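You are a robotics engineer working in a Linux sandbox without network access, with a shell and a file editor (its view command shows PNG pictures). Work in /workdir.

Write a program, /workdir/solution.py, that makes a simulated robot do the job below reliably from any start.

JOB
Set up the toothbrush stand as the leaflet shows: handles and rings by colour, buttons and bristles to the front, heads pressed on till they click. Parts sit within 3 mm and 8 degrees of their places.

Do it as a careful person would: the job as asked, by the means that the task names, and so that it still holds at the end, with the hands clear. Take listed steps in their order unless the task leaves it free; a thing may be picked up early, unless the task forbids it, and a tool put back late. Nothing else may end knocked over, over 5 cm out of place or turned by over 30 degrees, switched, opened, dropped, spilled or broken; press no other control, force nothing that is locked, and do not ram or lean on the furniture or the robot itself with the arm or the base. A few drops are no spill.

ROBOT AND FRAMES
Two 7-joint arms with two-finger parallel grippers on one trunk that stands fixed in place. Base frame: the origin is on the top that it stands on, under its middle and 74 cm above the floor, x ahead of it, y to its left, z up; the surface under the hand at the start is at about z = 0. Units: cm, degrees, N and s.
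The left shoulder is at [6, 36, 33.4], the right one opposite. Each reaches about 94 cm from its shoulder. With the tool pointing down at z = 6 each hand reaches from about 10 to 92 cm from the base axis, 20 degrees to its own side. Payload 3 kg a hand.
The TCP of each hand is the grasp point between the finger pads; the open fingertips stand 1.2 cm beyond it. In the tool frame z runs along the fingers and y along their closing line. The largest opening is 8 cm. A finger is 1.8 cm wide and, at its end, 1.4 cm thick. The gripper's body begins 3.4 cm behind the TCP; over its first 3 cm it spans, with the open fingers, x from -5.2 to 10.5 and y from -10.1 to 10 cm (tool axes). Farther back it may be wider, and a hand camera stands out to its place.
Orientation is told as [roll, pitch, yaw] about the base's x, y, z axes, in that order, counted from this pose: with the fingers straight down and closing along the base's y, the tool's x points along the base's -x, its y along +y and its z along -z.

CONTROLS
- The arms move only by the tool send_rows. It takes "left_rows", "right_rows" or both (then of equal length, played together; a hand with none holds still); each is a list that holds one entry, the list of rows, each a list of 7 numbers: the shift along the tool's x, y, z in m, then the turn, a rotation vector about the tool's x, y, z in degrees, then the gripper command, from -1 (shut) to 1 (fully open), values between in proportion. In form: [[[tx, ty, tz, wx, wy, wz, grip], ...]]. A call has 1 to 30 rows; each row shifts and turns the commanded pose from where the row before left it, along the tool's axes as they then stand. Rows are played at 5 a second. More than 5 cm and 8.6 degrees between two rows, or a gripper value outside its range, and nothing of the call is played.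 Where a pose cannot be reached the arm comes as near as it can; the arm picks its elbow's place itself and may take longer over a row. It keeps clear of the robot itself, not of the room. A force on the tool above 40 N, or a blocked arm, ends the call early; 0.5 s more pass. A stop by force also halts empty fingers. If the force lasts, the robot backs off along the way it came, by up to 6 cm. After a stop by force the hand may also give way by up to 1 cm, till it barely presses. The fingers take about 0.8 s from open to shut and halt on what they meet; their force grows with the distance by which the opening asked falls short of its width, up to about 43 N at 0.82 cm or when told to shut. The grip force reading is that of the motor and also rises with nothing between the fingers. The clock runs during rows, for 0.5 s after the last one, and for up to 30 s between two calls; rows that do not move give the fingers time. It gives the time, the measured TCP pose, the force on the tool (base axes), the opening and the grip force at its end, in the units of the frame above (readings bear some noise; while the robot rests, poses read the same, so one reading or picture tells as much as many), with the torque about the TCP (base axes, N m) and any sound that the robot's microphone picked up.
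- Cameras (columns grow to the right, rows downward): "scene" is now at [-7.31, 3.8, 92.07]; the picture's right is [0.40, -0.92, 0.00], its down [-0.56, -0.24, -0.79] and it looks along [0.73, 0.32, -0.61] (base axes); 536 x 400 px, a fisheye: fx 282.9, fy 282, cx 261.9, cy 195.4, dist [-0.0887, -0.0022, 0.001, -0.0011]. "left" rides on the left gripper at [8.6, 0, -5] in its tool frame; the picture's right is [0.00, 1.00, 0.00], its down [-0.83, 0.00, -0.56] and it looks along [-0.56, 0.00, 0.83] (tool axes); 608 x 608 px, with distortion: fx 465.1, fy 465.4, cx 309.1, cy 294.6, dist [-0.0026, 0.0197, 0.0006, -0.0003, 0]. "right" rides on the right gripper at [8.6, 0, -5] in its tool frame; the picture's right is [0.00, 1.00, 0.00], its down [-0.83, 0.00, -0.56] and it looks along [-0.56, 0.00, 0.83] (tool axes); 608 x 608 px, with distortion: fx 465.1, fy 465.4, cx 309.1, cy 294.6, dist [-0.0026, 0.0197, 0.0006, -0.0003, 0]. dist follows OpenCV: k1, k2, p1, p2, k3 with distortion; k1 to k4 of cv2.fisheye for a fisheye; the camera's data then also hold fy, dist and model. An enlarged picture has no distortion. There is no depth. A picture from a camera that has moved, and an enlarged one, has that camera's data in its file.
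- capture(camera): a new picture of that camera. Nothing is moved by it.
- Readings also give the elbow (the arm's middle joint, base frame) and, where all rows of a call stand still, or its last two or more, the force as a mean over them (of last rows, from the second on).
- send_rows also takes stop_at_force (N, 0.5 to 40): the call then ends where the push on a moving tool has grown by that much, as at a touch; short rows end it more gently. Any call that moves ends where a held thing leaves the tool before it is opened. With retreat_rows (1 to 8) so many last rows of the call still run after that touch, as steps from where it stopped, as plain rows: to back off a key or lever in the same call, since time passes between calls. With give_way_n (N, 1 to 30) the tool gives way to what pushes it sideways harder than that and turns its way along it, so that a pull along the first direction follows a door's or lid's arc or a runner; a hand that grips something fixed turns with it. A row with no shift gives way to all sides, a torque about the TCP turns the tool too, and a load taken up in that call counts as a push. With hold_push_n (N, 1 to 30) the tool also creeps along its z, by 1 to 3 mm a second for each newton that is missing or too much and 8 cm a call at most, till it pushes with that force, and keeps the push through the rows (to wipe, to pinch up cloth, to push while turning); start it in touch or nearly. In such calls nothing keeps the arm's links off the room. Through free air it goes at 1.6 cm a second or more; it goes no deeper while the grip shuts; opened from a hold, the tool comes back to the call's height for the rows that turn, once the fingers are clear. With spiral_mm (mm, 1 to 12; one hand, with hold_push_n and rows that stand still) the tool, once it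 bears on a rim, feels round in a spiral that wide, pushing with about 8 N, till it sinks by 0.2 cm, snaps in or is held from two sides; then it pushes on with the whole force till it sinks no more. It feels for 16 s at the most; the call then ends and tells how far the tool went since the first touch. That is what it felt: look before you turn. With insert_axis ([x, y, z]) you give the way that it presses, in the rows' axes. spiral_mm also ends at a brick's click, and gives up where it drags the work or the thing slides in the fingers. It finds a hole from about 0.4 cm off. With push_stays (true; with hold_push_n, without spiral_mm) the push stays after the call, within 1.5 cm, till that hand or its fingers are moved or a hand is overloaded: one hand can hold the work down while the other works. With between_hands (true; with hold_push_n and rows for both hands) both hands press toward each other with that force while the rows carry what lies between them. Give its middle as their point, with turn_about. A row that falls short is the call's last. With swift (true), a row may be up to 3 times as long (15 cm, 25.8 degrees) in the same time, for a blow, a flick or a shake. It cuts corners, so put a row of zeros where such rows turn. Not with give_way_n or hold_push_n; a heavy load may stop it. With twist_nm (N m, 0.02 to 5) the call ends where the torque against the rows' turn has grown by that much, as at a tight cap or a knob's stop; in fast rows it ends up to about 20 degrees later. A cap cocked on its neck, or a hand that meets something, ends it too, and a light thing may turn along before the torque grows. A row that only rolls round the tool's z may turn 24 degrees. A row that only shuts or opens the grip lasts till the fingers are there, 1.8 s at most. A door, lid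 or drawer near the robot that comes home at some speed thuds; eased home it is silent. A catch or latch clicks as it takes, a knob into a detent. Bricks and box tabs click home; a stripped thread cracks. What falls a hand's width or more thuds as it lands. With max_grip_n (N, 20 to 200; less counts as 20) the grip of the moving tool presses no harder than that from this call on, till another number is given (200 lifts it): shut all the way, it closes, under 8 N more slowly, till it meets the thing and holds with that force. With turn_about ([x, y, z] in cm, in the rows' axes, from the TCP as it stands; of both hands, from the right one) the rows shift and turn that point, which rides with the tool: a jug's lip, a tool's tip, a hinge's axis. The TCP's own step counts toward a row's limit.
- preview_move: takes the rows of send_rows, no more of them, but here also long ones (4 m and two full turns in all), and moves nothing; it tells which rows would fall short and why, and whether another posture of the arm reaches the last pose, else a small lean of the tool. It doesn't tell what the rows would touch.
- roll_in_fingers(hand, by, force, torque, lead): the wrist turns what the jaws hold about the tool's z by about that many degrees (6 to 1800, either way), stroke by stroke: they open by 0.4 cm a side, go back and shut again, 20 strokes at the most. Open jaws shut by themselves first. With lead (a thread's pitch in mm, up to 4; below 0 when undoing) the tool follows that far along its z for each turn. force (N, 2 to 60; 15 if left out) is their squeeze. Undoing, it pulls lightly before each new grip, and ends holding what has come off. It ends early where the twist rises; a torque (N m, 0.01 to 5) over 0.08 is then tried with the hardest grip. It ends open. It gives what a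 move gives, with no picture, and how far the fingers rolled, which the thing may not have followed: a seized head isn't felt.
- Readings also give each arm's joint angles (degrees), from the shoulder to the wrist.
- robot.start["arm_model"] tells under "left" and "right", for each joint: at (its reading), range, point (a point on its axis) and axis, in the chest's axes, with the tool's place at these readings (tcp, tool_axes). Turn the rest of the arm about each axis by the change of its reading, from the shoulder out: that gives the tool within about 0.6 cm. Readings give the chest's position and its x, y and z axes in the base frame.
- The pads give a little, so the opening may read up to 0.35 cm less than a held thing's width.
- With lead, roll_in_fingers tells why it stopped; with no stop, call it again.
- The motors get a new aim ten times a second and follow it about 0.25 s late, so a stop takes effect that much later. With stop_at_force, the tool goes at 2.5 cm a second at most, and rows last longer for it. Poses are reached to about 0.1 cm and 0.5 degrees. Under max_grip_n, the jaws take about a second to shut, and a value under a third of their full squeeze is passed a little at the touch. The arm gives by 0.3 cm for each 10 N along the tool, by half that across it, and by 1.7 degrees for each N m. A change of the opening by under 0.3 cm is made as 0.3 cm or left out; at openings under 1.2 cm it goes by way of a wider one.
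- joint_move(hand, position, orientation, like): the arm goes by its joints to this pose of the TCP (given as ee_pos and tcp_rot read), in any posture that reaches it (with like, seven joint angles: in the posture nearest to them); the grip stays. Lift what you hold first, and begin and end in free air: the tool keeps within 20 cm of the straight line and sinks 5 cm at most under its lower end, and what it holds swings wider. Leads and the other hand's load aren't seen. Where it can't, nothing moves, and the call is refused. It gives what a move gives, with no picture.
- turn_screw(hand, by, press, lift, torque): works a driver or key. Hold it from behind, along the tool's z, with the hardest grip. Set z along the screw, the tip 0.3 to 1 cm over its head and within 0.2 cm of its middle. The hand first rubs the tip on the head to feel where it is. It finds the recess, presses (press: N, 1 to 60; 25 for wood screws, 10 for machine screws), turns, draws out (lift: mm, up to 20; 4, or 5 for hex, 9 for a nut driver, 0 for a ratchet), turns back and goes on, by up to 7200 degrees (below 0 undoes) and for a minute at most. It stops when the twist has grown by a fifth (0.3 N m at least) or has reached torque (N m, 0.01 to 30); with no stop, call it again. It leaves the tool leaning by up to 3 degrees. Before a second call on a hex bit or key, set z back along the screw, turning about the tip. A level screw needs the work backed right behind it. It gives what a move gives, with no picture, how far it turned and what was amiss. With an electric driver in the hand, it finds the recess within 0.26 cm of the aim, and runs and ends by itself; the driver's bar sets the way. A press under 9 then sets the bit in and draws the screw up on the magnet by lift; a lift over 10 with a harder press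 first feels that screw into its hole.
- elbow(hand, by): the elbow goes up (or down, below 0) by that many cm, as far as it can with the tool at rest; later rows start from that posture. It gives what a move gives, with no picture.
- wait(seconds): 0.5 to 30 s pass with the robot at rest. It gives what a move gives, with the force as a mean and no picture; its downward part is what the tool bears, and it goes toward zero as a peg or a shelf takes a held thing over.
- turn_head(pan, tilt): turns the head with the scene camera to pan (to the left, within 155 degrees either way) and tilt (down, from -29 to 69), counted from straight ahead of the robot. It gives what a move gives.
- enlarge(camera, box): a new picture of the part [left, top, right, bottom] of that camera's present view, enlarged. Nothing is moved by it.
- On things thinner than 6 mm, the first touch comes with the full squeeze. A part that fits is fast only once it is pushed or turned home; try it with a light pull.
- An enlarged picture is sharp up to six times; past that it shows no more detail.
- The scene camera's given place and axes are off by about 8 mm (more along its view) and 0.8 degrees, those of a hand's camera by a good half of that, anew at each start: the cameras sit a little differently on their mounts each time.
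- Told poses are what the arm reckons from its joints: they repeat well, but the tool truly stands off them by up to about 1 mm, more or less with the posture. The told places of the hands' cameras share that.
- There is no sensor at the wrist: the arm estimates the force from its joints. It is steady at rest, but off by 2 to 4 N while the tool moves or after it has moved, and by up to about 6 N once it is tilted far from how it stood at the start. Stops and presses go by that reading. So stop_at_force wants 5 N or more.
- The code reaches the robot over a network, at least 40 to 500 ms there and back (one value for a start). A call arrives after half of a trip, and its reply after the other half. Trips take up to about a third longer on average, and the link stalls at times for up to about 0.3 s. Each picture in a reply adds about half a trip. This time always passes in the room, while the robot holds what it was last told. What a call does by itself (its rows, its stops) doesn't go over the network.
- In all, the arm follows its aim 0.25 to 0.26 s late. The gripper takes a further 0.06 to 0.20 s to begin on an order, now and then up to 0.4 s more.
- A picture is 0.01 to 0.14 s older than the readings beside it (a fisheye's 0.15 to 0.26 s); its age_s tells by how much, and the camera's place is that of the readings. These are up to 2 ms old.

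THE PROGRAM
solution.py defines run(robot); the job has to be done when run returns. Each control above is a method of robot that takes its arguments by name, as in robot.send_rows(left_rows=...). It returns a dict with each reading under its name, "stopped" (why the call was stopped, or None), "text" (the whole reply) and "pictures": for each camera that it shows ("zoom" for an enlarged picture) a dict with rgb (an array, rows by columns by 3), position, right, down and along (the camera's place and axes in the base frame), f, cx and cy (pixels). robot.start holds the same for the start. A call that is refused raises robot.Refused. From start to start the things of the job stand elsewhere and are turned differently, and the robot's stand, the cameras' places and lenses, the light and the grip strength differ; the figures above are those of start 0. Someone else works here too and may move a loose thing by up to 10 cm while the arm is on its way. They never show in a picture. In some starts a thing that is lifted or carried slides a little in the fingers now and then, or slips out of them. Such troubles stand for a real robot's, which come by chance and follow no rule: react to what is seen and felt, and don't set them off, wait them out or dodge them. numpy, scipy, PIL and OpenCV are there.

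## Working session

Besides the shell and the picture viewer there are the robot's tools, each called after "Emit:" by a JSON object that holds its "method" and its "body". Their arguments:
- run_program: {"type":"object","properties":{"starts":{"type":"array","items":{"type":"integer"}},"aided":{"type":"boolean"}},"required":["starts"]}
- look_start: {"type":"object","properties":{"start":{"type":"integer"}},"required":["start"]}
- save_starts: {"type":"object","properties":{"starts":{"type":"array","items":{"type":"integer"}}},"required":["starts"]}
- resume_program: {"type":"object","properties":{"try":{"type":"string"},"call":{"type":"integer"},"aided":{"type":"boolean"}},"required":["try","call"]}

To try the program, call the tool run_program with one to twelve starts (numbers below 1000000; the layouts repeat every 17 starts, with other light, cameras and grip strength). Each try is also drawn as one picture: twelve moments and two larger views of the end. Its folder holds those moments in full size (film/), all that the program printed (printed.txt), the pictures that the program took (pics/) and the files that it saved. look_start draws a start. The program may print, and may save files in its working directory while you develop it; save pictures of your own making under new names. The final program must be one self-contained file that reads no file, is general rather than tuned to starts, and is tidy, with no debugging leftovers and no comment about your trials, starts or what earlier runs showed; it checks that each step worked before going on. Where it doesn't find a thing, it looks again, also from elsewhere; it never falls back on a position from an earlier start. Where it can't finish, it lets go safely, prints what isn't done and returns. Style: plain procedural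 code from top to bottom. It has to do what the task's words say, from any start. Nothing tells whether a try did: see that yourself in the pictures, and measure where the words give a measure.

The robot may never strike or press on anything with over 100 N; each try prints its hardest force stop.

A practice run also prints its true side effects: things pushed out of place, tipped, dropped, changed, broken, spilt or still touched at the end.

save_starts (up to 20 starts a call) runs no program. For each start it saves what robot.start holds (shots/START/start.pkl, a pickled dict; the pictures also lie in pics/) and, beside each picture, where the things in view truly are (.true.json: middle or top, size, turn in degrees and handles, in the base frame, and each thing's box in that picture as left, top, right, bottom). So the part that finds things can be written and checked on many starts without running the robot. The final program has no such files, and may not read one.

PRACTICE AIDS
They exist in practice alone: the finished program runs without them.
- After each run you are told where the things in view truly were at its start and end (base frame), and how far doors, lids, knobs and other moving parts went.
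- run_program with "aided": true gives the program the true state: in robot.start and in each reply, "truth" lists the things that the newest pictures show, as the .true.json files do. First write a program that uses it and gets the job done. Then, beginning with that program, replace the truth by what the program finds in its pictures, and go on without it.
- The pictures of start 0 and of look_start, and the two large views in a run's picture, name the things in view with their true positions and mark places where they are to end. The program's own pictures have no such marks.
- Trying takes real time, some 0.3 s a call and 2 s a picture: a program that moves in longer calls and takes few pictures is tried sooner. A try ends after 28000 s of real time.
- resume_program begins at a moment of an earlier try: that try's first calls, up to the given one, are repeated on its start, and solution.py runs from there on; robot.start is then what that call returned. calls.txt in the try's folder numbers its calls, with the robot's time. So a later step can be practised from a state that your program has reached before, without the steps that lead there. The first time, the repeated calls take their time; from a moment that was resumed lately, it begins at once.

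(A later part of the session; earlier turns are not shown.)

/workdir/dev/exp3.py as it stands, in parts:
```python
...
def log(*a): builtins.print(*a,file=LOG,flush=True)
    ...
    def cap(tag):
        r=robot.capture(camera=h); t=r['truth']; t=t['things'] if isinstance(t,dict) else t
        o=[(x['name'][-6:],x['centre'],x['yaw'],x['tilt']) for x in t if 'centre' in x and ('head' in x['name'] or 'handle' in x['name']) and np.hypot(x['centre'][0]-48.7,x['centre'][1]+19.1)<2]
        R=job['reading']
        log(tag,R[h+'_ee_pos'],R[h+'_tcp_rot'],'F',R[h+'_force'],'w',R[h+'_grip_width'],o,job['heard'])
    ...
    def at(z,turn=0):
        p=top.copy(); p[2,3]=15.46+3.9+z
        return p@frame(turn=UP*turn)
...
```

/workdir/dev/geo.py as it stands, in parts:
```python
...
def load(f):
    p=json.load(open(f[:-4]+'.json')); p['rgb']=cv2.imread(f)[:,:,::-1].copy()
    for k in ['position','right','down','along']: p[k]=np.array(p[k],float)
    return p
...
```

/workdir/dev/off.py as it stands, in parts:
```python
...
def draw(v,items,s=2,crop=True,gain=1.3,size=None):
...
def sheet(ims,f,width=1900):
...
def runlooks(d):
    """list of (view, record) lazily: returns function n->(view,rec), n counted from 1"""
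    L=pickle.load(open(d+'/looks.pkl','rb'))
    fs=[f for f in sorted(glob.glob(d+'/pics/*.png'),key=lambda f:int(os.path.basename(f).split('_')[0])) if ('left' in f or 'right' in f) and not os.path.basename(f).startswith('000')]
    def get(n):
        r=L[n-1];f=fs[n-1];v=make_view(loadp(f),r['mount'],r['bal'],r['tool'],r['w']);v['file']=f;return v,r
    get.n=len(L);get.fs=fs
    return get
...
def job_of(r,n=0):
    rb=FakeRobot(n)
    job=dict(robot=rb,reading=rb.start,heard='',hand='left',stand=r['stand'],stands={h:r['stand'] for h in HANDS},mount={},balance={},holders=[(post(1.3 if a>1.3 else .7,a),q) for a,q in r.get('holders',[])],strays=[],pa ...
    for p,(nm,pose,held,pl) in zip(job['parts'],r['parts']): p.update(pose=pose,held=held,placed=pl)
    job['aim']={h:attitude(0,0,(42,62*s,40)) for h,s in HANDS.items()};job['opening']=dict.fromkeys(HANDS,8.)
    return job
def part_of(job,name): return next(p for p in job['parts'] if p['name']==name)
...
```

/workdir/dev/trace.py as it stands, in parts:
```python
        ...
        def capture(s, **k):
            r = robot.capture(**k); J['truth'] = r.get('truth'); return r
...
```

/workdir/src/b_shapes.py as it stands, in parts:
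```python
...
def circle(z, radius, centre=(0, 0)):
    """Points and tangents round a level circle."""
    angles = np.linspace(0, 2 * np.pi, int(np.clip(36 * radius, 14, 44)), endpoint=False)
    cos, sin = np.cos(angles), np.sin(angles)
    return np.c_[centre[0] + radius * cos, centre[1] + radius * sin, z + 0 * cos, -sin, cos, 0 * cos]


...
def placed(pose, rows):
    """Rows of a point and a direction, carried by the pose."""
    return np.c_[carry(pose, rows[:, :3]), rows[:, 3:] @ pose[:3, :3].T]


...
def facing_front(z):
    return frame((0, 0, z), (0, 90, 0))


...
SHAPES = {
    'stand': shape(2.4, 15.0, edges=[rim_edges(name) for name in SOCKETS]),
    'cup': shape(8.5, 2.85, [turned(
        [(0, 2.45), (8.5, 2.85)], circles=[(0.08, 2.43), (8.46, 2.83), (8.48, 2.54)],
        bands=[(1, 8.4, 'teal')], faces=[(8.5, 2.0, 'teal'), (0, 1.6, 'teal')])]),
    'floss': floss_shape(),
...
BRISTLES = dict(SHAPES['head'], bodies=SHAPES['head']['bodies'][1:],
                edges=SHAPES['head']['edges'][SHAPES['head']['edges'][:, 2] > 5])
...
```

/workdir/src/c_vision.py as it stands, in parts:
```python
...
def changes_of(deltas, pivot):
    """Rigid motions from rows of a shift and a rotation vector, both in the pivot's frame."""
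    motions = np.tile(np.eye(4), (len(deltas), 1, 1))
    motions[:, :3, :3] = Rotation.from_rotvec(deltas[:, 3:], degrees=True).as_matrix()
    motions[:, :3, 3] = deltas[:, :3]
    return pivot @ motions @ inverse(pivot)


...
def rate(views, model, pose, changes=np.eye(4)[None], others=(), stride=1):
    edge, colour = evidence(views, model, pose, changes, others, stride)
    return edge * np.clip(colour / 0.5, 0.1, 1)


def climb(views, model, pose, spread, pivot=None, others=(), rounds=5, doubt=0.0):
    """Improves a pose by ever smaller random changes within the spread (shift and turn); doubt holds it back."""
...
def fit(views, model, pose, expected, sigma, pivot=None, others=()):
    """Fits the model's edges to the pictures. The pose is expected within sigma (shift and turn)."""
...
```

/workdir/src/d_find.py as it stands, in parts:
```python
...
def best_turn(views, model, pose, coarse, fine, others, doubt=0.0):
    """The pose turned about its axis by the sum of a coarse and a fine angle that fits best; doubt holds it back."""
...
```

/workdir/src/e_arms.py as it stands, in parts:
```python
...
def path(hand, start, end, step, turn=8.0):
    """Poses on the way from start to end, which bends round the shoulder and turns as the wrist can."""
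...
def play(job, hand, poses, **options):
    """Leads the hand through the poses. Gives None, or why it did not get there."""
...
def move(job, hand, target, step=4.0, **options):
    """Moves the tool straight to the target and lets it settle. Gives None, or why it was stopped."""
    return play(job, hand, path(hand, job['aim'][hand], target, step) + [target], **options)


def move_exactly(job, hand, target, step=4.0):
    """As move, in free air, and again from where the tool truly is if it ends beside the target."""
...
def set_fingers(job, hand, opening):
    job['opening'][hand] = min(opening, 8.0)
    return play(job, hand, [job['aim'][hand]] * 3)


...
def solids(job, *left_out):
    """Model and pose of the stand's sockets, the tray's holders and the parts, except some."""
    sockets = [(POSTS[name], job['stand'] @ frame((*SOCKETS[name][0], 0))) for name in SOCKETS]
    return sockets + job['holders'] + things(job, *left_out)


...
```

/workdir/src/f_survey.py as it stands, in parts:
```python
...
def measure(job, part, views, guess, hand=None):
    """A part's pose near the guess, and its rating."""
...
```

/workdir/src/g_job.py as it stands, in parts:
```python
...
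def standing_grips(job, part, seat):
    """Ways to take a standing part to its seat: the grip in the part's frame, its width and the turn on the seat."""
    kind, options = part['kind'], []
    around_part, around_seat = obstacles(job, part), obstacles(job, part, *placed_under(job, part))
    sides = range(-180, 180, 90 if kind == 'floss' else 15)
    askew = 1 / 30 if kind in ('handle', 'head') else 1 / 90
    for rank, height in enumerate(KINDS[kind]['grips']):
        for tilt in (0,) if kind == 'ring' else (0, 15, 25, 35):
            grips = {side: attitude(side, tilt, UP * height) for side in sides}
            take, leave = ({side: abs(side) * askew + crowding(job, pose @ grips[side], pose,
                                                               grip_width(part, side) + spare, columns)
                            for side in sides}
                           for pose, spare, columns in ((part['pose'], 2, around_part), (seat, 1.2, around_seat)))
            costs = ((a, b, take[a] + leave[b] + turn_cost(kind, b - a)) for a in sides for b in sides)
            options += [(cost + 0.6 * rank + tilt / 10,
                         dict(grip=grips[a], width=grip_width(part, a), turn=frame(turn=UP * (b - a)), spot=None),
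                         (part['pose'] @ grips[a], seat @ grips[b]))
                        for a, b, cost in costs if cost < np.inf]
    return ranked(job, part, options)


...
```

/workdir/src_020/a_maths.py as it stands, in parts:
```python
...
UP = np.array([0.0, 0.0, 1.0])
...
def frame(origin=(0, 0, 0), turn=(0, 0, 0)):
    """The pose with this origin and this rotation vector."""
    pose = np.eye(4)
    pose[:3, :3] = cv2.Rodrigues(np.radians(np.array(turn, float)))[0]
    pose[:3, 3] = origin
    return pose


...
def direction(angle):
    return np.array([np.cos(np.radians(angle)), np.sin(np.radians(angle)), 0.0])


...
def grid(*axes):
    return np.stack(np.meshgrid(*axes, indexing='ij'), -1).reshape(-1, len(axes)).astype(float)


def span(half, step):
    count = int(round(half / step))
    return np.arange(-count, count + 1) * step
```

```bash
cd /workdir && tail -17 /tmp/o31.txt; cat > /tmp/v4.py <<'EOF'
def bristle_tips():
    centres = [0.38 * direction(angle) for angle in range(0, 360, 45)] + [(0, 0)]
    return placed(facing_front(6.29), np.vstack([circle(0.89, 0.11, centre) for centre in centres]))
_e=SHAPES['head']['edges']
FULL = dict(SHAPES['head'], edges=np.vstack([_e[~((_e[:,0]>.895)&(abs(_e[:,3])<.1))] if os.environ.get('DROP') else _e, bristle_tips()]))
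def facing(job, part, views, pose):
    others, model = solids(job, part), FULL
    pose = best_turn(views, BRISTLES, pose, span(165, 15), span(6, 3), others, 0.1)
    pose = climb(views, model, pose, (0.2, 0.2, 0.05, 0, 0, 0), pose, others, 5)
    tips = pose @ frame((0.9, 0, 6.3))
    changes = changes_of(grid([0],[0],[0],span(3,.5),[0],span(18,1.5)), tips)
    pose = changes[rate(views, model, pose, changes, others).argmax()] @ pose
    return fit(views, model, pose, pose, (0.05, 0.05, 0.05, 0.5, 0.5, 3), tips, others)
EOF
python dev/thead.py /tmp/v4.py; DROP=1 python dev/thead.py /tmp/v4.py
```

```text
018_start203 78 red head 35 True False [-10.1 -10.   -3. ]
018_start203 81 red head 35 True True [-6.8 -6.6 -0.9]
018_start204 77 blue head 15 True False [-8.7 -8.4 -8.7]
018_start205 86 blue head 0 False False [12.9 12.7 12.7]
020_start238 105 red head 0 False False [-6.9 -0.1  2. ]
020_start242 95 green head 15 False True [-2.4 -2.5 11.4]
020_start243 94 green head 25 False False [-10.4  -2.2  -1. ]
020_start248 104 green head 15 False False [ -13.8  -67.4 -101.7]
020_start248 105 green head 25 False False [-11.  -68.6  13.4]
020_start248 113 blue head 0 False False [12.7 12.7 12.4]
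022_start320 86 green head 1 False True [-84.8   6.8 -81.2]
022_start321 87 green head 1 False True [-89.3   7.5   7.6]
022_start321 102 blue head 35 False True [7.5 6.8 7.7]
022_start322 81 green head 0 False True [-89.6  -0.5 -83.2]
022_start323 91 blue head 25 False True [7.7 7.4 7.5]
022_start323 92 blue head 25 False True [9.5 8.7 9.5]
022_start333 97 blue head 1 False True [-9.  -9.1 84.3]
tray 0 23 median [0.3 0.3 0.3] sd 0.5  >3: 0 of 69  max 1.0 spread>2: 0 rating 0.53 min 0.29
tray 15 6 median [0.1 0.3 0.3] sd 0.6  >3: 3 of 18  max 8.7 spread>2: 0 rating 0.56 min 0.47
tray 25 15 median [-0.3  0.1  0. ] sd 0.5  >3: 3 of 45  max 17.3 spread>2: 3 rating 0.51 min 0.40
tray 35 6 median [-0.3 -0.3 -0.1] sd 0.3  >3: 2 of 18  max 7.2 spread>2: 1 rating 0.51 min 0.46
shaft 0 17 median [-0.  -0.1 -0. ] sd 0.3  >3: 0 of 51  max 1.2 spread>2: 0 rating 0.56 min 0.40
shaft 15 7 median [-1.5 -1.1 -0.9] sd 0.7  >3: 3 of 21  max 4.6 spread>2: 2 rating 0.50 min 0.38
shaft 25 19 median [-1.1 -0.1  0.1] sd 1.4  >3: 14 of 57  max 86.1 spread>2: 7 rating 0.47 min 0.36
shaft 35 8 median [-0.9 -0.2  0.2] sd 1.0  >3: 4 of 24  max 7.5 spread>2: 3 rating 0.52 min 0.36
018_start203 78 red head 35 True False [-7.2 -3.5 -2. ]
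018_start203 81 red head 35 True True [-7.5  0.   0.1]
018_start204 77 blue head 15 True False [-8.7 -8.7 -8.6]
018_start205 86 blue head 0 False False [12.9 12.6 12.9]
020_start239 109 blue head 25 False True [-6.9  0.7  0. ]
020_start240 118 blue head 25 False True [-7.6 -0.7 11.9]
020_start243 94 green head 25 False False [-93.5 -93.5 -93.5]
020_start243 97 green head 25 False True [-1.8 -1.7 11.8]
020_start248 104 green head 15 False False [-66.9 -67.1 -81.2]
020_start248 105 green head 25 False False [-68.4 -68.4 -68.5]
020_start248 113 blue head 0 False False [12.4 12.5 12.4]
021_start302 100 blue head 25 True False [-7.1  0.3  0.2]
021_start307 76 blue head 25 False True [-7.9 -0.5 -0.4]
021_start309 76 blue head 25 True False [ 0.5  0.7 17.3]
021_start309 79 blue head 25 False True [-7.4 -0.6 -0.8]
021_start311 73 blue head 25 True False [-0.2 -0.3 13.4]
022_start320 86 green head 1 False True [-7.1  6.7  6.7]
022_start321 87 green head 1 False True [7.6 7.6 7.6]
022_start321 102 blue head 35 False True [-6.5 -6.7  7.2]
022_start323 91 blue head 25 False True [86.1  7.   7.6]
022_start323 92 blue head 25 False True [-9.1  8.   8.6]
022_start330 86 green head 15 False True [-4.6  2.8  3.1]
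022_start333 97 blue head 1 False True [-9.3 -9.  -9.2]
tray 0 23 median [0.3 0.3 0.3] sd 0.3  >3: 0 of 69  max 0.9 spread>2: 0 rating 0.53 min 0.29
tray 15 6 median [0.3 0.3 0.2] sd 0.4  >3: 3 of 18  max 8.7 spread>2: 0 rating 0.56 min 0.47
tray 25 15 median [-0.2  0.1 -0. ] sd 0.5  >3: 3 of 45  max 17.4 spread>2: 3 rating 0.51 min 0.40
tray 35 6 median [-0.2  0.1  0.3] sd 1.0  >3: 2 of 18  max 7.4 spread>2: 1 rating 0.51 min 0.46
shaft 0 17 median [0.  0.1 0.1] sd 0.4  >3: 0 of 51  max 0.7 spread>2: 0 rating 0.56 min 0.40
shaft 15 7 median [-1.5 -1.  -1.1] sd 1.1  >3: 4 of 21  max 6.9 spread>2: 2 rating 0.50 min 0.38
shaft 25 19 median [-0.9  0.2  0.7] sd 1.9  >3: 16 of 57  max 86.0 spread>2: 8 rating 0.47 min 0.36
shaft 35 8 median [-0.8 -0.2  0.9] sd 1.2  >3: 4 of 24  max 8.3 spread>2: 2 rating 0.52 min 0.36
018_start203 78 red head 35 True False [-7.4 -7.3 -1.6]
018_start203 81 red head 35 True True [-6.7  0.5  0.8]
018_start204 77 blue head 15 True False [-8.7 -8.7 -8.7]
018_start205 86 blue head 0 False False [12.8 12.7 12.8]
020_start239 109 blue head 25 False True [-7.6  0.7  7.6]
020_start240 118 blue head 25 False True [-8.  -0.1 15.1]
020_start243 94 green head 25 False False [-93.6 -93.5 -93.5]
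020_start243 97 green head 25 False True [-1.7 -1.8 12.7]
020_start245 82 green head 16 False True [-6.9 -1.  -0.8]
020_start248 104 green head 15 False False [-67.1 -67.1 -81.8]
020_start248 105 green head 25 False False [-68.9 -68.7 -68.2]
020_start248 113 blue head 0 False False [12.6 12.8 12.7]
021_start302 100 blue head 25 True False [-12.7   0.1  -0.2]
021_start307 76 blue head 25 False True [-6.8 -0.5 -0.7]
021_start309 76 blue head 25 True False [ 0.7  0.6 17.4]
021_start309 79 blue head 25 False True [-5.7 -0.  -0.7]
021_start311 73 blue head 25 True False [-0.2 -0.1 12.8]
022_start320 86 green head 1 False True [-8.9  6.7  6.7]
022_start321 87 green head 1 False True [7.8 7.5 7.6]
022_start321 102 blue head 35 False True [-8.3 -8.2  6.6]
022_start323 91 blue head 25 False True [86.   7.6  7.8]
022_start323 92 blue head 25 False True [-6.7  7.9  8.8]
022_start330 86 green head 15 False True [-4.4  3.   3. ]
022_start333 97 blue head 1 False True [-9.1 -9.1 -9.3]
```

```bash
cd /workdir && cat > /tmp/v5.py <<'EOF'
def bristle_tips():
    centres = [0.38 * direction(angle) for angle in range(0, 360, 45)] + [(0, 0)]
    return placed(facing_front(6.29), np.vstack([circle(0.89, 0.11, centre) for centre in centres]))
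_e=SHAPES['head']['edges']
FULL = dict(SHAPES['head'], edges=np.vstack([_e[~((_e[:,0]>.895)&(abs(_e[:,3])<.1))] if os.environ.get('DROP') else _e, bristle_tips()]))
def facing(job, part, views, pose):
    others, model = solids(job, part), FULL
    changes = changes_of(grid(span(.2,.05), span(.2,.05), [0],[0],[0], span(6,3)), pose)
    found=[]
    for angle in span(165, 15):
        P = pose @ frame(turn=UP*angle); r = rate(views, model, P, changes, others)
        found.append((r.max() - float(os.environ.get('DB',.05)) * (abs(angle) > 20), changes[r.argmax()] @ P))
    pose = max(found, key=lambda e: e[0])[1]
    pose = fit(views, model, pose, pose, (0.05, 0.05, 0.05, 0.5, 0.5, 1), pose, others)
    tips = pose @ frame((0.9, 0, 6.3))
    changes = changes_of(grid([0],[0],[0],span(2,.5),[0],span(12,1.5)), tips)
    pose = changes[rate(views, model, pose, changes, others).argmax()] @ pose
    return fit(views, model, pose, pose, (0.05, 0.05, 0.05, 0.5, 0.5, 3), tips, others)
EOF
time python dev/thead.py /tmp/v5.py; DROP=1 python dev/thead.py /tmp/v5.py
```

```text
tray 0 23 median [0.3 0.3 0.3] sd 0.4  >3: 0 of 69  max 1.0 spread>2: 0 rating 0.53 min 0.29
tray 15 6 median [0.4 0.1 0.1] sd 0.8  >3: 3 of 18  max 8.7 spread>2: 0 rating 0.56 min 0.47
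tray 25 15 median [-0.1  0.  -0. ] sd 0.5  >3: 2 of 45  max 178.1 spread>2: 2 rating 0.51 min 0.40
tray 35 6 median [-0.3 -0.4  0.1] sd 0.9  >3: 5 of 18  max 179.4 spread>2: 2 rating 0.51 min 0.46
shaft 0 17 median [ 0.  0. -0.] sd 0.3  >3: 4 of 51  max 88.6 spread>2: 1 rating 0.56 min 0.40
shaft 15 7 median [-2.5 -1.1 -1. ] sd 2.0  >3: 6 of 21  max 176.2 spread>2: 2 rating 0.50 min 0.38
shaft 25 19 median [-0.4  0.2  0.4] sd 2.4  >3: 20 of 57  max 177.8 spread>2: 12 rating 0.47 min 0.36
shaft 35 8 median [-49.9  -0.7  -0.5] sd 1.9  >3: 11 of 24  max 177.2 spread>2: 4 rating 0.52 min 0.36
017_start14 72 green head 1 False True [-81.2 -81.3 -80.9]
017_start14 76 blue head 25 False True [-81.7  -0.2 -81.6]
018_start203 78 red head 35 True False [ -3.5 -10.   -3.7]
018_start203 81 red head 35 True True [-8.2 -8.5 -5.5]
018_start204 77 blue head 15 True False [-8.7 -8.5 -8.6]
018_start205 86 blue head 0 False False [12.8 12.9 12.9]
020_start238 105 red head 0 False False [6.4 7.5 6.4]
020_start239 109 blue head 25 False True [83.6  0.7 83.6]
020_start240 110 red head 0 False True [-1.3 -1.3 86. ]
020_start240 118 blue head 25 False True [-84.7  -1.5 174.6]
020_start243 94 green head 25 False False [-93.5 -93.5 -93.6]
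020_start243 97 green head 25 False True [  -1.6   -1.4 -176.7]
020_start245 82 green head 16 False True [-86.8  -0.8  -0.8]
020_start248 104 green head 15 False False [-67.4 -67.2 -67. ]
020_start248 105 green head 25 False False [-68.7 -68.7 -68.7]
020_start248 108 green head 25 False True [ -0.4   1.  -80.2]
020_start248 113 blue head 0 False False [12.5 12.5 12.5]
021_start302 100 blue head 25 True False [-172.2    0.3   -0. ]
021_start302 103 blue head 25 False True [-86.3   0.2   0.1]
021_start305 80 blue head 35 True False [-178.3   -1.   179.4]
021_start305 86 blue head 35 False True [-171.3    0.4    0.2]
021_start307 76 blue head 25 False True [77.8 -0.1 -0.3]
021_start309 79 blue head 25 False True [-176.5   -0.3   -0.4]
021_start311 73 blue head 25 True False [ -0.2  -0.2 178.1]
021_start313 73 green head 15 False True [-95.7 -95.7 -95.7]
021_start316 74 red head 1 True True [ 0.1 88.6 -0.1]
022_start320 86 green head 1 False True [-81.3 -81.2 -81.3]
022_start320 96 blue head 36 False True [-91.6 -91.5 -91.5]
022_start321 87 green head 1 False True [-83.9   7.5 -83.6]
022_start321 102 blue head 35 False True [-174.3 -172.8  177.2]
022_start322 81 green head 0 False True [-85.4  -0.4 -85.3]
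022_start322 86 blue head 36 False True [-176.3   -0.4   -0.9]
022_start323 91 blue head 25 False True [85.9 91.9 86. ]
022_start323 92 blue head 25 False True [ 8.7 85.2  8.5]
022_start330 86 green head 15 False True [-168.4    3.   176.2]
022_start330 91 blue head 25 False True [-177.8    0.3  174.7]
022_start330 92 blue head 25 False True [-85.   -0.4  -0.3]
022_start333 87 red head 1 True True [88.2 88.2 88.4]
022_start333 97 blue head 1 False True [-9.3 -9.2 -9.3]
tray 0 23 median [0.3 0.3 0.3] sd 0.3  >3: 0 of 69  max 0.9 spread>2: 0 rating 0.53 min 0.29
tray 15 6 median [0.4 0.3 0.3] sd 0.6  >3: 3 of 18  max 8.9 spread>2: 0 rating 0.56 min 0.47
tray 25 15 median [-0.1  0.  -0. ] sd 0.3  >3: 2 of 45  max 174.0 spread>2: 2 rating 0.51 min 0.40
tray 35 6 median [-0.1 -0.2  0.2] sd 1.0  >3: 3 of 18  max 179.4 spread>2: 2 rating 0.51 min 0.46
shaft 0 17 median [ 0.  0. -0.] sd 0.3  >3: 3 of 51  max 88.4 spread>2: 0 rating 0.56 min 0.40
shaft 15 7 median [-2.6 -0.9 -1.1] sd 2.1  >3: 6 of 21  max 174.7 spread>2: 2 rating 0.50 min 0.38
shaft 25 19 median [0.2 0.3 0.7] sd 1.6  >3: 16 of 57  max 178.0 spread>2: 8 rating 0.47 min 0.36
shaft 35 8 median [-4.4 -0.7 -0.4] sd 1.4  >3: 8 of 24  max 177.2 spread>2: 4 rating 0.52 min 0.36
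017_start14 72 green head 1 False True [-81.2 -81.3 -80.9]
017_start14 76 blue head 25 False True [-81.6  -0.3  -0.4]
018_start203 78 red head 35 True False [-2.7 -9.9 -2.8]
018_start203 81 red head 35 True True [-7.7 -8.2 -5.6]
018_start204 77 blue head 15 True False [-8.8 -8.9 -8.8]
018_start205 86 blue head 0 False False [12.9 12.9 12.9]
020_start238 105 red head 0 False False [5.8 8.7 7.1]
020_start239 109 blue head 25 False True [ 83.1   0.6 175.6]
020_start240 118 blue head 25 False True [-86.1  -1.1 173.9]
020_start243 94 green head 25 False False [-93.5 -93.5 -93.7]
020_start243 97 green head 25 False True [  -1.4   -1.3 -178. ]
020_start245 82 green head 16 False True [-87.   -0.8  -0.8]
020_start248 104 green head 15 False False [-67.3 -67.2 -66.9]
020_start248 105 green head 25 False False [-68.6 -68.7 -68.7]
020_start248 113 blue head 0 False False [12.5 12.8 12.7]
021_start302 100 blue head 25 True False [-173.2    0.2    0. ]
021_start305 80 blue head 35 True False [-178.3   -0.9  179.4]
021_start305 86 blue head 35 False True [-1.713e+02  4.000e-01 -1.000e-01]
021_start307 76 blue head 25 False True [77.9 -0.3 -0.5]
021_start309 79 blue head 25 False True [-176.6   -0.3   -0.2]
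021_start311 73 blue head 25 True False [ -0.2  -0.2 174. ]
021_start313 73 green head 15 False True [-95.5 -95.8 -95.7]
022_start320 86 green head 1 False True [-81.2 -81.2 -81.3]
022_start321 87 green head 1 False True [7.8 7.4 7.4]
022_start321 102 blue head 35 False True [-174.3 -173.   177.2]
022_start322 81 green head 0 False True [-85.5  -0.4  -0.5]
022_start322 86 blue head 36 False True [-175.8   -0.2   -0.7]
022_start323 91 blue head 25 False True [86.  86.1 86. ]
022_start323 92 blue head 25 False True [ 8.4 85.2  8.6]
022_start330 86 green head 15 False True [-169.3    2.9  174.7]
022_start330 91 blue head 25 False True [-176.8    0.3  174.7]
022_start333 87 red head 1 True True [88.3 88.  88.4]
022_start333 97 blue head 1 False True [-9.4 -9.4 -9.5]
real	0m50.809s
user	1m37.234s
sys	0m1.356s
```

```bash
cd /workdir && sed '/^def facing/,$d' /tmp/v5.py > /tmp/v6.py && cat >> /tmp/v6.py <<'EOF'
MODE=int(os.environ.get('MODE',0))
def facing(job, part, views, pose):
    others, model = solids(job, part), FULL
    if MODE==0:
        changes = changes_of(grid(span(.2,.04), span(.2,.04), [0],[0],[0], span(15,1.5)), pose)
        pose = changes[rate(views, model, pose, changes, others).argmax()] @ pose
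        return fit(views, model, pose, pose, (0.05, 0.05, 0.05, 0.5, 0.5, 3), pose @ frame(6*UP), others)
    if MODE==1:
        changes = changes_of(grid([0], span(.24,.03), span(.12,.06),span(2,1),[0], span(15,1.5)), pose @ frame(6.3*UP))
        pose = changes[rate(views, model, pose, changes, others).argmax()] @ pose
        return fit(views, model, pose, pose, (0.05, 0.05, 0.05, 0.5, 0.5, 3), pose @ frame(6*UP), others)
    if MODE==2:
        changes = changes_of(grid(span(.16,.04), span(.2,.04), span(.12,.06),[0],[0], span(15,3)), pose)
        pose = changes[rate(views, model, pose, changes, others).argmax()] @ pose
        tips = pose @ frame((0.9, 0, 6.3))
        pose = fit(views, model, pose, pose, (0.05, 0.05, 0.05, 0.5, 0.5, 1), tips, others)
        changes = changes_of(grid([0],[0],[0],span(2,.5),[0],span(12,1.5)), tips)
        pose = changes[rate(views, model, pose, changes, others).argmax()] @ pose
        return fit(views, model, pose, pose, (0.05, 0.05, 0.05, 0.5, 0.5, 3), tips, others)
EOF
for m in 0 1 2; do MODE=$m DROP=1 python dev/thead.py /tmp/v6.py | grep -v "False False"; done
```

```text
tray 0 23 median [0.3 0.2 0.4] sd 0.4  >3: 0 of 69  max 1.1 spread>2: 0 rating 0.53 min 0.29
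tray 15 6 median [0.7 0.5 0.4] sd 0.5  >3: 3 of 18  max 8.8 spread>2: 0 rating 0.56 min 0.47
tray 25 15 median [ 0.2  0.1 -0.1] sd 0.5  >3: 0 of 45  max 1.0 spread>2: 0 rating 0.51 min 0.40
tray 35 6 median [ 0.  -0.4  0. ] sd 0.6  >3: 2 of 18  max 9.5 spread>2: 1 rating 0.51 min 0.46
shaft 0 17 median [-0.1  0.   0.2] sd 0.4  >3: 0 of 51  max 1.0 spread>2: 0 rating 0.56 min 0.40
shaft 15 7 median [-1.1 -0.8 -1.2] sd 0.8  >3: 2 of 21  max 6.3 spread>2: 2 rating 0.50 min 0.38
shaft 25 19 median [-0.2  0.3  1.3] sd 1.5  >3: 12 of 57  max 23.4 spread>2: 8 rating 0.47 min 0.36
shaft 35 8 median [-1.1  0.2  0. ] sd 1.9  >3: 5 of 24  max 16.0 spread>2: 4 rating 0.52 min 0.36
018_start203 78 red head 35 True False [-9.5 -3.7 -1.6]
018_start203 81 red head 35 True True [-7.7  1.1  1.3]
018_start204 77 blue head 15 True False [-8.8 -8.5 -8.2]
020_start239 109 blue head 25 False True [ 6.   0.5 23.4]
020_start240 118 blue head 25 False True [-7.4 -0.4  1.4]
020_start243 97 green head 25 False True [-1.8 -1.6 10.1]
020_start245 82 green head 16 False True [ 3.4 -0.7 -1.1]
021_start303 77 blue head 35 False True [-3.7  0.7 -0.2]
021_start307 76 blue head 25 False True [-6.4 -0.4 -0.7]
021_start309 79 blue head 25 False True [-5.3 -0.2 -0.4]
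022_start320 86 green head 1 False True [6.7 6.4 6.8]
022_start321 87 green head 1 False True [7.5 7.6 7.5]
022_start321 102 blue head 35 False True [3.1 3.  6.6]
022_start322 86 blue head 36 False True [-16.   -0.3  -0.6]
022_start323 91 blue head 25 False True [7.9 7.7 8.3]
022_start323 92 blue head 25 False True [7.6 8.6 9. ]
022_start330 86 green head 15 False True [6.3 2.7 1.7]
022_start333 97 blue head 1 False True [-9.2 -9.1 -8.8]
tray 0 23 median [0.2 0.2 0.5] sd 0.4  >3: 0 of 69  max 1.5 spread>2: 0 rating 0.53 min 0.29
tray 15 6 median [0.4 0.4 0.3] sd 0.7  >3: 3 of 18  max 8.8 spread>2: 0 rating 0.56 min 0.47
tray 25 15 median [0.2 0.1 0.3] sd 0.3  >3: 0 of 45  max 1.7 spread>2: 1 rating 0.51 min 0.40
tray 35 6 median [-0.3 -0.4  0.3] sd 0.8  >3: 3 of 18  max 8.0 spread>2: 3 rating 0.51 min 0.46
shaft 0 17 median [-0.1  0.   0.2] sd 0.4  >3: 0 of 51  max 1.1 spread>2: 0 rating 0.56 min 0.40
shaft 15 7 median [-1.1 -0.8 -1.3] sd 1.2  >3: 2 of 21  max 6.6 spread>2: 2 rating 0.50 min 0.38
shaft 25 19 median [0.2 0.3 0.6] sd 1.9  >3: 11 of 57  max 9.0 spread>2: 8 rating 0.47 min 0.36
shaft 35 8 median [-0.2 -0.3  0.3] sd 1.4  >3: 4 of 24  max 7.7 spread>2: 2 rating 0.52 min 0.36
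018_start203 78 red head 35 True False [-3.4 -8.  -1.6]
018_start203 81 red head 35 True True [-6.4  1.   1.2]
018_start204 77 blue head 15 True False [-8.8 -8.7 -7.6]
020_start239 109 blue head 25 False True [6.  0.5 1.8]
020_start240 118 blue head 25 False True [-6.4 -0.4  0.6]
020_start243 97 green head 25 False True [-1.  -1.6  4.8]
021_start307 76 blue head 25 False True [-6.4 -0.4 -0.7]
021_start309 79 blue head 25 False True [-4.9 -0.2 -1.1]
022_start320 86 green head 1 False True [6.2 7.7 7.1]
022_start321 87 green head 1 False True [7.5 7.6 7.6]
022_start321 102 blue head 35 False True [7.4 7.3 7.7]
022_start323 91 blue head 25 False True [6.6 5.7 6.8]
022_start323 92 blue head 25 False True [8.  8.8 9. ]
022_start330 86 green head 15 False True [ 6.6  2.5 -2. ]
022_start333 97 blue head 1 False True [-9.2 -8.8 -8.4]
tray 0 23 median [0.2 0.2 0.2] sd 0.4  >3: 0 of 69  max 0.9 spread>2: 0 rating 0.53 min 0.29
tray 15 6 median [0.4 0.4 0.3] sd 0.5  >3: 3 of 18  max 8.8 spread>2: 0 rating 0.56 min 0.47
tray 25 15 median [-0. -0.  0.] sd 0.4  >3: 0 of 45  max 0.7 spread>2: 0 rating 0.51 min 0.40
tray 35 6 median [ 0. -0.  0.] sd 0.5  >3: 1 of 18  max 9.3 spread>2: 2 rating 0.51 min 0.46
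shaft 0 17 median [ 0.1 -0.   0. ] sd 0.4  >3: 0 of 51  max 0.9 spread>2: 0 rating 0.56 min 0.40
shaft 15 7 median [-1.  -1.1 -1. ] sd 0.8  >3: 1 of 21  max 6.5 spread>2: 1 rating 0.50 min 0.38
shaft 25 19 median [ 0.3 -0.1 -0. ] sd 1.1  >3: 10 of 57  max 9.0 spread>2: 3 rating 0.47 min 0.36
shaft 35 8 median [-0.1 -0.3  0.1] sd 0.8  >3: 5 of 24  max 7.8 spread>2: 1 rating 0.52 min 0.36
018_start203 78 red head 35 True False [-9.3 -2.6 -2.1]
018_start203 81 red head 35 True True [-7.6 -6.8  1. ]
018_start204 77 blue head 15 True False [-8.8 -8.7 -8.5]
021_start309 79 blue head 25 False True [-4.4 -0.1 -0.1]
022_start320 86 green head 1 False True [6.6 7.2 7.4]
022_start321 87 green head 1 False True [7.5 7.5 7.8]
022_start321 102 blue head 35 False True [6.2 7.6 7.8]
022_start323 91 blue head 25 False True [7.1 7.6 7.4]
022_start323 92 blue head 25 False True [9.  8.7 8.6]
022_start330 86 green head 15 False True [6.5 2.7 2.6]
022_start333 97 blue head 1 False True [-9.2 -9.3 -9. ]
```

```bash
cd /workdir && MODE=2 python dev/thead.py /tmp/v6.py | grep -v "False False"; cat > /tmp/m.py <<'EOF'
exec(open('/workdir/dev/off.py').read())
os.environ['MODE']='2';os.environ['DROP']='1'
exec(open('/tmp/v6.py').read())
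D=pickle.load(open('/workdir/dev/headset.pkl','rb'));ims=[]
for d,n,c,T,k,t in D:
    if (os.path.basename(d),n) in (('018_start203',78),('018_start203',81),('018_start204',77),('021_start309',79)):
        v,r=runlooks(d)(n);job=job_of(r);p=part_of(job,c);p['pose']=None
        P=facing(job,p,[v],measure(job,p,[v],T@frame(turn=-9*UP))[0]);ims.append(draw(v,[(FULL,P)],size=700))
sheet(ims,'/tmp/m.png')
EOF
python /tmp/m.py
```

```text
tray 0 23 median [0.1 0.2 0.2] sd 0.5  >3: 0 of 69  max 1.0 spread>2: 0 rating 0.53 min 0.29
tray 15 6 median [0.4 0.3 0.1] sd 0.7  >3: 3 of 18  max 8.8 spread>2: 0 rating 0.56 min 0.47
tray 25 15 median [-0.   0.  -0.1] sd 0.7  >3: 0 of 45  max 1.0 spread>2: 0 rating 0.51 min 0.40
tray 35 6 median [-0.2 -0.4 -0. ] sd 0.5  >3: 3 of 18  max 9.6 spread>2: 1 rating 0.51 min 0.46
shaft 0 17 median [ 0.1 -0.1 -0. ] sd 0.3  >3: 0 of 51  max 0.9 spread>2: 0 rating 0.56 min 0.40
shaft 15 7 median [-1.  -1.2 -1.1] sd 0.5  >3: 1 of 21  max 6.4 spread>2: 1 rating 0.50 min 0.38
shaft 25 19 median [0.3 0.2 0.6] sd 1.6  >3: 11 of 57  max 8.7 spread>2: 3 rating 0.47 min 0.36
shaft 35 8 median [-0.2 -0.4  0.3] sd 1.0  >3: 5 of 24  max 8.1 spread>2: 1 rating 0.52 min 0.36
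018_start201 85 blue head 25 False True [ 3.4 -0.5 -1.1]
018_start203 78 red head 35 True False [-9.6 -9.6 -3.1]
018_start203 81 red head 35 True True [-8.1 -7.5  0.8]
018_start204 77 blue head 15 True False [-8.7 -8.7 -8.8]
021_start309 79 blue head 25 False True [-4.7 -0.3 -0.5]
022_start320 86 green head 1 False True [6.8 7.3 7.5]
022_start321 87 green head 1 False True [7.5 7.5 7.9]
022_start321 102 blue head 35 False True [6.3 7.8 7.5]
022_start323 91 blue head 25 False True [6.8 6.9 7.3]
022_start323 92 blue head 25 False True [8.7 8.5 8.5]
022_start330 86 green head 15 False True [6.4 2.8 2.6]
022_start333 97 blue head 1 False True [-9.2 -9.2 -9. ]
```

View /tmp/m.png

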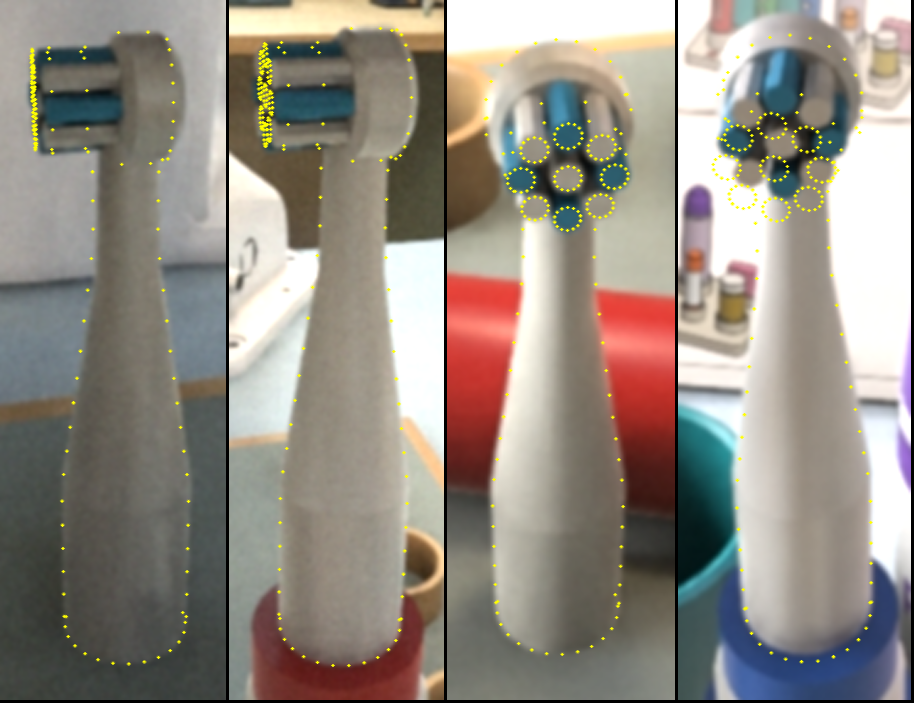

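```bash
cd /workdir && grep -A24 "== blue head" runs/022_start320/log.txt | cut -c1-220; grep -h "snap\|click" runs/02[12]_*/log.txt | sed 's/.*\] \[\(.*\)\] */\1 /' | sort | uniq -c | sort -rn | head; grep -h "plan" runs/021_*/log.txt runs/022_*/log.txt | grep "3.9\]" | sed 's/^ *[0-9.]* *//; s/) [0-9.]*s$//' | sort | uniq -c
```

```text
 863.5 == blue head 
 863.5   plan ('right', 'side', 0, 'tilt', 35, 'at', [0.0, 0.0, 3.9], ('turn', 0)) 2.3s
 875.4   look#92 [30.92, -13.9, 0.87] y-45.6 l0.1 0.56
 875.4   front 0 -> [30.92, -13.9, 0.87] y-45.1 l0.1
 880.8     mv r [30.92, -13.89, 4.77] err [0.05, 0.02, -0.0] F [0.0, -0.7, 0.2] w 3.24 [27, 13, 5, 155, 61, 38, -161] ['stop_at_force']  
 880.8   pre#93 [-0.02, -0.01, -0.0] 0.62
 885.5   pick True w 1.18
 892.1   held#94 [0.04, -0.03, 0.02] [-1.3, 0.0, 0.0] 0.43 w 1.18 
 892.1   seat [43.63, 2.92, 15.46] y-44.9 l0.4 0.71 hy -44.8
 898.0     mv r [43.59, 2.88, 20.2] err [0.09, 0.06, 0.31] F [0.8, 0.3, 6.8] w 1.18 [28, 12, 9, 125, 42, 55, -126] ['stop_at_force']  
 902.2   look#95 [43.72, 2.89, 16.65] y-44.9 l0.5 0.58
 902.2   front 0 -> [43.72, 2.89, 16.65] y-45.5 l0.5
 906.2     mv r [43.71, 2.86, 20.55] err [-0.04, -0.03, -0.32] F [0.3, 1.3, 1.3] w 2.47 [28, 13, 9, 124, 41, 56, -126] ['stop_at_force']  
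 906.2   pre#95 [0.09, -0.02, 0.39] 0.58
 911.7     mv r [43.71, 2.86, 20.55] err [-0.77, 0.99, -1.23] F [1.8, -4.0, 30.0] w 1.22 [29, 14, 10, 124, 41, 55, -124] ['hold_push_n']  
 917.0     mv r [42.94, 3.85, 19.32] err [-0.28, 0.24, -0.01] F [7.6, -8.2, 28.7] w 1.22 [29, 14, 10, 124, 40, 55, -123] ['hold_push_n']  
 918.7     mv r [42.66, 4.09, 19.31] err [-0.12, -0.06, 0.01] F [9.6, -6.8, 4.0] w 1.22 [29, 14, 10, 124, 40, 54, -123] []  snap
 923.8     mv r [42.67, 3.86, 24.65] err [-0.66, 0.3, -0.31] F [0.0, 0.7, -1.6] w 2.42 [28, 8, 11, 124, 41, 59, -121] []  
 923.8   pressed True
 923.8   LOSE blue head 0.58
 923.8   front 0 -> [43.76, 2.94, 15.66] y-45.2 l2.0
 923.8   check#96 True [0.16, -0.02, 0.19] yaw -0.3 lean 2.0 0.56
 923.8 == red cover 
 931.5     mv r [42.67, 3.86, 40.0] err [-0.7, -0.11, -0.32] F [0.8, 0.1, -0.8] w 2.42 [26, -2, 10, 115, 37, 76, -110] []  
 938.2     mv r [46.0, -68.0, 40.0] err [-0.45, -0.08, -2.34] F [2.1, 1.1, 0.3] w 2.42 [-14, -9, -24, 121, -2, 68, -86] [] the arm fell short 
     52 'hold_push_n' snap
      1  stopped in row 9 (right hand): the force on the tool passed its limit at 58 N (the reading snap
      1  snap
      6 plan ('left', 'side', 0, 'tilt', 0, 'at', [0.0, 0.0, 3.9], ('turn', 0)
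      6 plan ('left', 'side', 15, 'tilt', 0, 'at', [0.0, 0.0, 3.9], ('turn', 0)
      1 plan ('left', 'side', 30, 'tilt', 0, 'at', [0.0, 0.0, 3.9], ('turn', 0)
      1 plan ('left', 'side', 45, 'tilt', 0, 'at', [0.0, 0.0, 3.9], ('turn', 0)
      1 plan ('right', 'side', -15, 'tilt', 0, 'at', [0.0, 0.0, 3.9], ('turn', 0)
      1 plan ('right', 'side', -15, 'tilt', 15, 'at', [0.0, 0.0, 3.9], ('turn', 0)
      2 plan ('right', 'side', -30, 'tilt', 0, 'at', [0.0, 0.0, 3.9], ('turn', 0)
      1 plan ('right', 'side', -60, 'tilt', 15, 'at', [0.0, 0.0, 3.9], ('turn', 0)
     28 plan ('right', 'side', 0, 'tilt', 0, 'at', [0.0, 0.0, 3.9], ('turn', 0)
      1 plan ('right', 'side', 0, 'tilt', 15, 'at', [0.0, 0.0, 3.9], ('turn', 0)
      9 plan ('right', 'side', 0, 'tilt', 25, 'at', [0.0, 0.0, 3.9], ('turn', 0)
      5 plan ('right', 'side', 0, 'tilt', 35, 'at', [0.0, 0.0, 3.9], ('turn', 0)
```

```bash
cd /workdir && python - <<'EOF'
s=open('dev/exp3.py').read()
i=s.index('    def at(')
s=s[:i]+'''    def at(z,turn=0,d=(0,0),tilt=0):
        p=top.copy(); p[2,3]=15.46+3.9+z; p[:2,3]+=d
        return p@frame(turn=UP*turn)@frame(turn=(0,-tilt,0))
    for d in ((0,.1),(0,.2),(0,.3),(0,-.2),(.2,0),(-.2,0),(.3,0)):
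        move_exactly(job,h,at(2.8,0,d),1.0); s=move(job,h,at(1.42,0,d),0.25,stop_at_force=5); cap('tip %s %s'%(d,bool(s)))
        move(job,h,at(2.8,0,d),1.0)
    a=0
    for z in (1.33,1.25,1.17,1.1):
        move_exactly(job,h,at(2.8,a),1.0); s=move(job,h,at(z,a),0.25); cap('down %.2f'%z)
        set_fingers(job,h,2.45); cap('  open')
        move(job,h,at(1.4,a),1.0); set_fingers(job,h,0)
        a=6-a
        move(job,h,at(1.4,a),1.0); cap('  turned')
        r=robot.capture(camera=h)['truth']; r=r['things'] if isinstance(r,dict) else r
        if any('handle' in x['name'] and abs(x['centre'][1]+19)<1 and abs(x['yaw']-91)>2 for x in r): break
    set_fingers(job,h,2.45)
    move(job,h,at(1.4,a,(0,0),30),1.0); set_fingers(job,h,0); cap('tilted grip')
    axis=job['aim'][h][2,:3]*-1
    s=play(job,h,[job['aim'][h]]*14,hold_push_n=27,insert_axis=axis.tolist()); cap('pressed %s'%s); log(job['reading']['text'])
'''
open('dev/exp3.py','w').write(s)
EOF
cat src/a_maths.py src/b_shapes.py src/c_vision.py src/d_find.py src/e_arms.py dev/exp3.py > solution.py
```

```text
(no output)
```

Emit:
{"method": "resume_program", "body": {"try": "022_start330", "call": 376, "aided": true}}

```text
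start 330: the program ran to its end; ended at 763 s after 75 calls; force stops 0; side effects: brush stand handle0 is still touched; picture: runs/024_start330/film.png
truly, at the start (base frame, cm): toothbrush handle middle [41.6, -35.5, 8.4], turned 90.0 degrees; marker ring middle [60.1, -28.0, 1.3], turned 90.0 degrees; travel cover middle [52.6, 13.0, 5.9], turned 90.0 degrees; toothbrush handle middle [41.6, -28.5, 8.4], turned 90.0 degrees; marker ring middle [60.1, -41.0, 1.3], turned 90.0 degrees; travel cover middle [52.6, 19.8, 5.9], turned 90.0 degrees; toothbrush handle middle [41.6, -42.5, 8.4], turned 90.0 degrees; marker ring middle [60.1, -34.5, 1.3], turned 90.0 degrees; travel cover middle [52.6, 26.6, 5.9], turned 90.0 degrees; rinsing cup middle [41.6, 14.0, 5.2], turned 90.0 degrees; rinsing cup middle [41.6, 25.0, 5.2], turned 90.0 degrees; toothpaste pump middle [61.6, 25.0, 7.7], turned 90.0 degrees; sand timer middle [60.6, 7.0, 5.2], turned 90.0 degrees; dental pick pot middle [60.6, -2.0, 4.1], turned 90.0 degrees; floss case middle [60.6, -13.0, 3.2], turned 90.0 degrees; brush head middle [51.7, -41.0, 4.4], turned 90.0 degrees
truly, at the end (base frame, cm): toothbrush handle middle [48.6, -19.0, 9.8], turned 91.0 degrees; marker ring middle [48.6, -19.0, 15.1], turned 91.0 degrees; travel cover middle [52.6, 13.0, 5.9], turned 90.0 degrees; toothbrush handle middle [48.8, -13.0, 9.8], turned 92.0 degrees; marker ring middle [48.7, -12.9, 15.1], turned 120.0 degrees; travel cover middle [52.6, 19.8, 5.9], turned 90.0 degrees; toothbrush handle middle [48.7, -7.0, 9.8], turned 91.0 degrees; travel cover middle [52.6, 26.6, 5.9], turned 90.0 degrees; rinsing cup middle [42.6, -18.5, 6.6], turned 105.0 degrees; rinsing cup middle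 [42.4, -11.0, 6.6], turned 105.0 degrees; toothpaste pump middle [42.5, -3.8, 9.1], turned 90.0 degrees; sand timer middle [48.7, -1.6, 6.6], turned 135.0 degrees; dental pick pot middle [48.7, 3.4, 5.5], turned 90.0 degrees; floss case middle [42.4, 2.9, 4.6], turned 90.0 degrees; brush head middle [51.7, -28.0, 4.4], turned 90.0 degrees; toothbrush stand middle [46.1, -8.0, 2.8], turned 90.0 degrees
```

```bash
cd /workdir && sed "s/('handle', /H/; s/('h head', /b/" runs/024_start330/log.txt | cut -c1-600
```

```text
start [48.71, -19.14, 23.75] [-0.1, 0.1, -180.0] F [-0.6, -2.6, 0.5] w 1.11 [H[48.7, -19.0, 9.8], 91.0, 0), b[48.9, -19.1, 23.4], 85.0, 0)] 
tip (0, 0.1) False [48.64, -18.95, 20.73] [-0.1, 0.1, -180.0] F [0.2, -0.7, 3.2] w 1.11 [H[48.7, -19.0, 9.8], 91.0, 0), b[48.8, -18.9, 20.4], 85.0, 0)] 
tip (0, 0.2) True [48.61, -18.84, 21.07] [-0.1, 0.1, -180.0] F [-0.5, -1.3, 1.7] w 1.1 [H[48.7, -19.0, 9.8], 91.0, 0), b[48.8, -18.8, 20.7], 85.0, 0)] 
tip (0, 0.3) True [48.74, -18.74, 21.13] [-0.1, 0.1, -180.0] F [-0.6, -0.9, 2.2] w 1.1 [H[48.7, -19.0, 9.8], 91.0, 0), b[48.9, -18.7, 20.8], 85.0, 0)] 
tip (0, -0.2) True [48.67, -19.24, 21.05] [-0.1, 0.1, -180.0] F [-0.8, -0.4, 1.4] w 1.1 [H[48.7, -19.0, 9.8], 91.0, 0), b[48.8, -19.2, 20.7], 84.0, 0)] 
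tip (0.2, 0) False [48.81, -19.09, 20.82] [-0.1, 0.1, -180.0] F [-0.9, -0.3, 2.2] w 1.12 [H[48.7, -19.0, 9.8], 91.0, 0), b[49.0, -19.1, 20.5], 84.0, 2)] 
tip (-0.2, 0) True [48.52, -19.11, 21.11] [-0.1, 0.1, -180.0] F [-0.6, -0.2, 1.1] w 1.12 [H[48.7, -19.0, 9.8], 91.0, 0), b[48.7, -19.1, 20.8], 84.0, 2)] 
tip (0.3, 0) False [48.97, -19.06, 20.94] [-0.1, 0.1, -180.0] F [-1.2, 0.0, 5.5] w 1.12 [H[48.7, -19.0, 9.8], 91.0, 0), b[49.2, -19.0, 20.6], 83.0, 4)] 
down 1.33 [48.69, -19.09, 20.75] [-0.1, 0.1, -180.0] F [0.2, -0.2, 2.8] w 1.14 [H[48.6, -19.0, 9.8], 91.0, 0), b[48.9, -19.0, 20.4], 83.0, 4)] 
  open [48.69, -19.09, 20.75] [-0.1, 0.1, -180.0] F [0.0, -0.1, 2.7] w 2.44 [H[48.7, -19.0, 9.8], 91.0, 0)] thud
  turned [48.67, -19.09, 20.86] [-0.1, 0.1, 174.0] F [-0.9, -0.4, 1.8] w 0.0 [H[48.7, -19.0, 9.8], 91.0, 0)] thud
down 1.25 [48.66, -19.11, 20.68] [-0.1, 0.1, 174.1] F [-0.6, -0.5, 2.0] w 0.0 [H[48.7, -19.0, 9.8], 91.0, 0)] thud
  open [48.66, -19.11, 20.69] [-0.1, 0.1, 174.1] F [-0.4, -0.4, 2.2] w 2.4 [H[48.7, -19.0, 9.8], 91.0, 0)] thud
  turned [48.66, -19.11, 20.77] [-0.1, 0.1, 180.0] F [0.0, -0.8, 1.7] w 0.0 [H[48.7, -19.0, 9.8], 91.0, 0)] thud
down 1.17 [48.62, -19.05, 20.65] [-0.1, 0.1, 179.9] F [-0.8, -0.9, 3.0] w 0.0 [H[48.7, -19.0, 9.8], 91.0, 0)] thud
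  open [48.62, -19.05, 20.66] [-0.1, 0.1, 179.9] F [-0.7, -0.9, 3.1] w 2.4 [H[48.7, -19.0, 9.8], 91.0, 0)] thud
  turned [48.63, -19.07, 20.86] [-0.1, 0.1, 174.0] F [-0.4, -0.3, 1.1] w 0.0 [H[48.7, -19.0, 9.8], 91.0, 0)] thud
down 1.10 [48.65, -19.07, 20.57] [-0.1, 0.1, 174.1] F [-0.2, -0.8, 2.3] w 0.0 [H[48.7, -19.0, 9.8], 91.0, 0)] thud
  open [48.65, -19.07, 20.57] [-0.1, 0.1, 174.1] F [-0.1, -0.7, 2.1] w 2.4 [H[48.7, -19.0, 9.8], 91.0, 0)] thud
  turned [48.63, -19.03, 20.87] [-0.1, 0.1, 179.9] F [-1.8, -1.2, -0.3] w 0.0 [H[48.7, -19.0, 9.8], 91.0, 0)] thud
tilted grip [48.63, -19.11, 20.89] [0.0, -29.7, 180.0] F [-1.5, 0.1, 0.4] w 0.0 [H[48.7, -19.0, 9.8], 91.0, 0)] thud
pressed None [49.02, -19.05, 18.48] [-0.1, -29.5, 180.0] F [-1.6, 0.1, 25.8] w 0.0 [H[48.6, -19.0, 9.8], 91.0, 0)] thud
clock: 762.0
left_ee_pos: [45.79, 68.13, 39.87]
left_tcp_rot: [0.0, -0.2, -40.1]
left_force: [0.2, -1.2, 0.7]
left_mean force: [0.14, -1.08, 0.77]
left_moment: [0.01, 0.01, -0.14]
left_grip_width: 3.27
left_grasp_force: 0.1
left_joint angles: [-26.0, -8.8, -12.2, 118.5, -1.8, 70.1, -77.6]
left_elbow: [8.0, 38.89, 65.91]
right_ee_pos: [49.02, -19.05, 18.48]
right_tcp_rot: [-0.1, -29.5, 180.0]
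right_force: [-1.6, 0.1, 25.8]
right_mean force: [-1.68, 0.25, 16.46]
right_moment: [-0.17, -0.33, -0.02]
right_grip_width: 0.0
right_grasp_force: 29.8
right_joint angles: [-2.2, 14.2, 20.9, 122.3, 4.7, 72.5, -163.1]
right_elbow: [21.32, -33.61, 62.21]
right joints allow a turn about the tool's z of: [290.0, -50.0]
chest position: [-0.01, 0.0, 33.41]
chest axes: [[1.0, 0.0, 0.0004], [0.0, 1.0, -0.0002], [-0.0004, 0.0002, 1.0]]
head pan, tilt: [0.0, 58.8]
```

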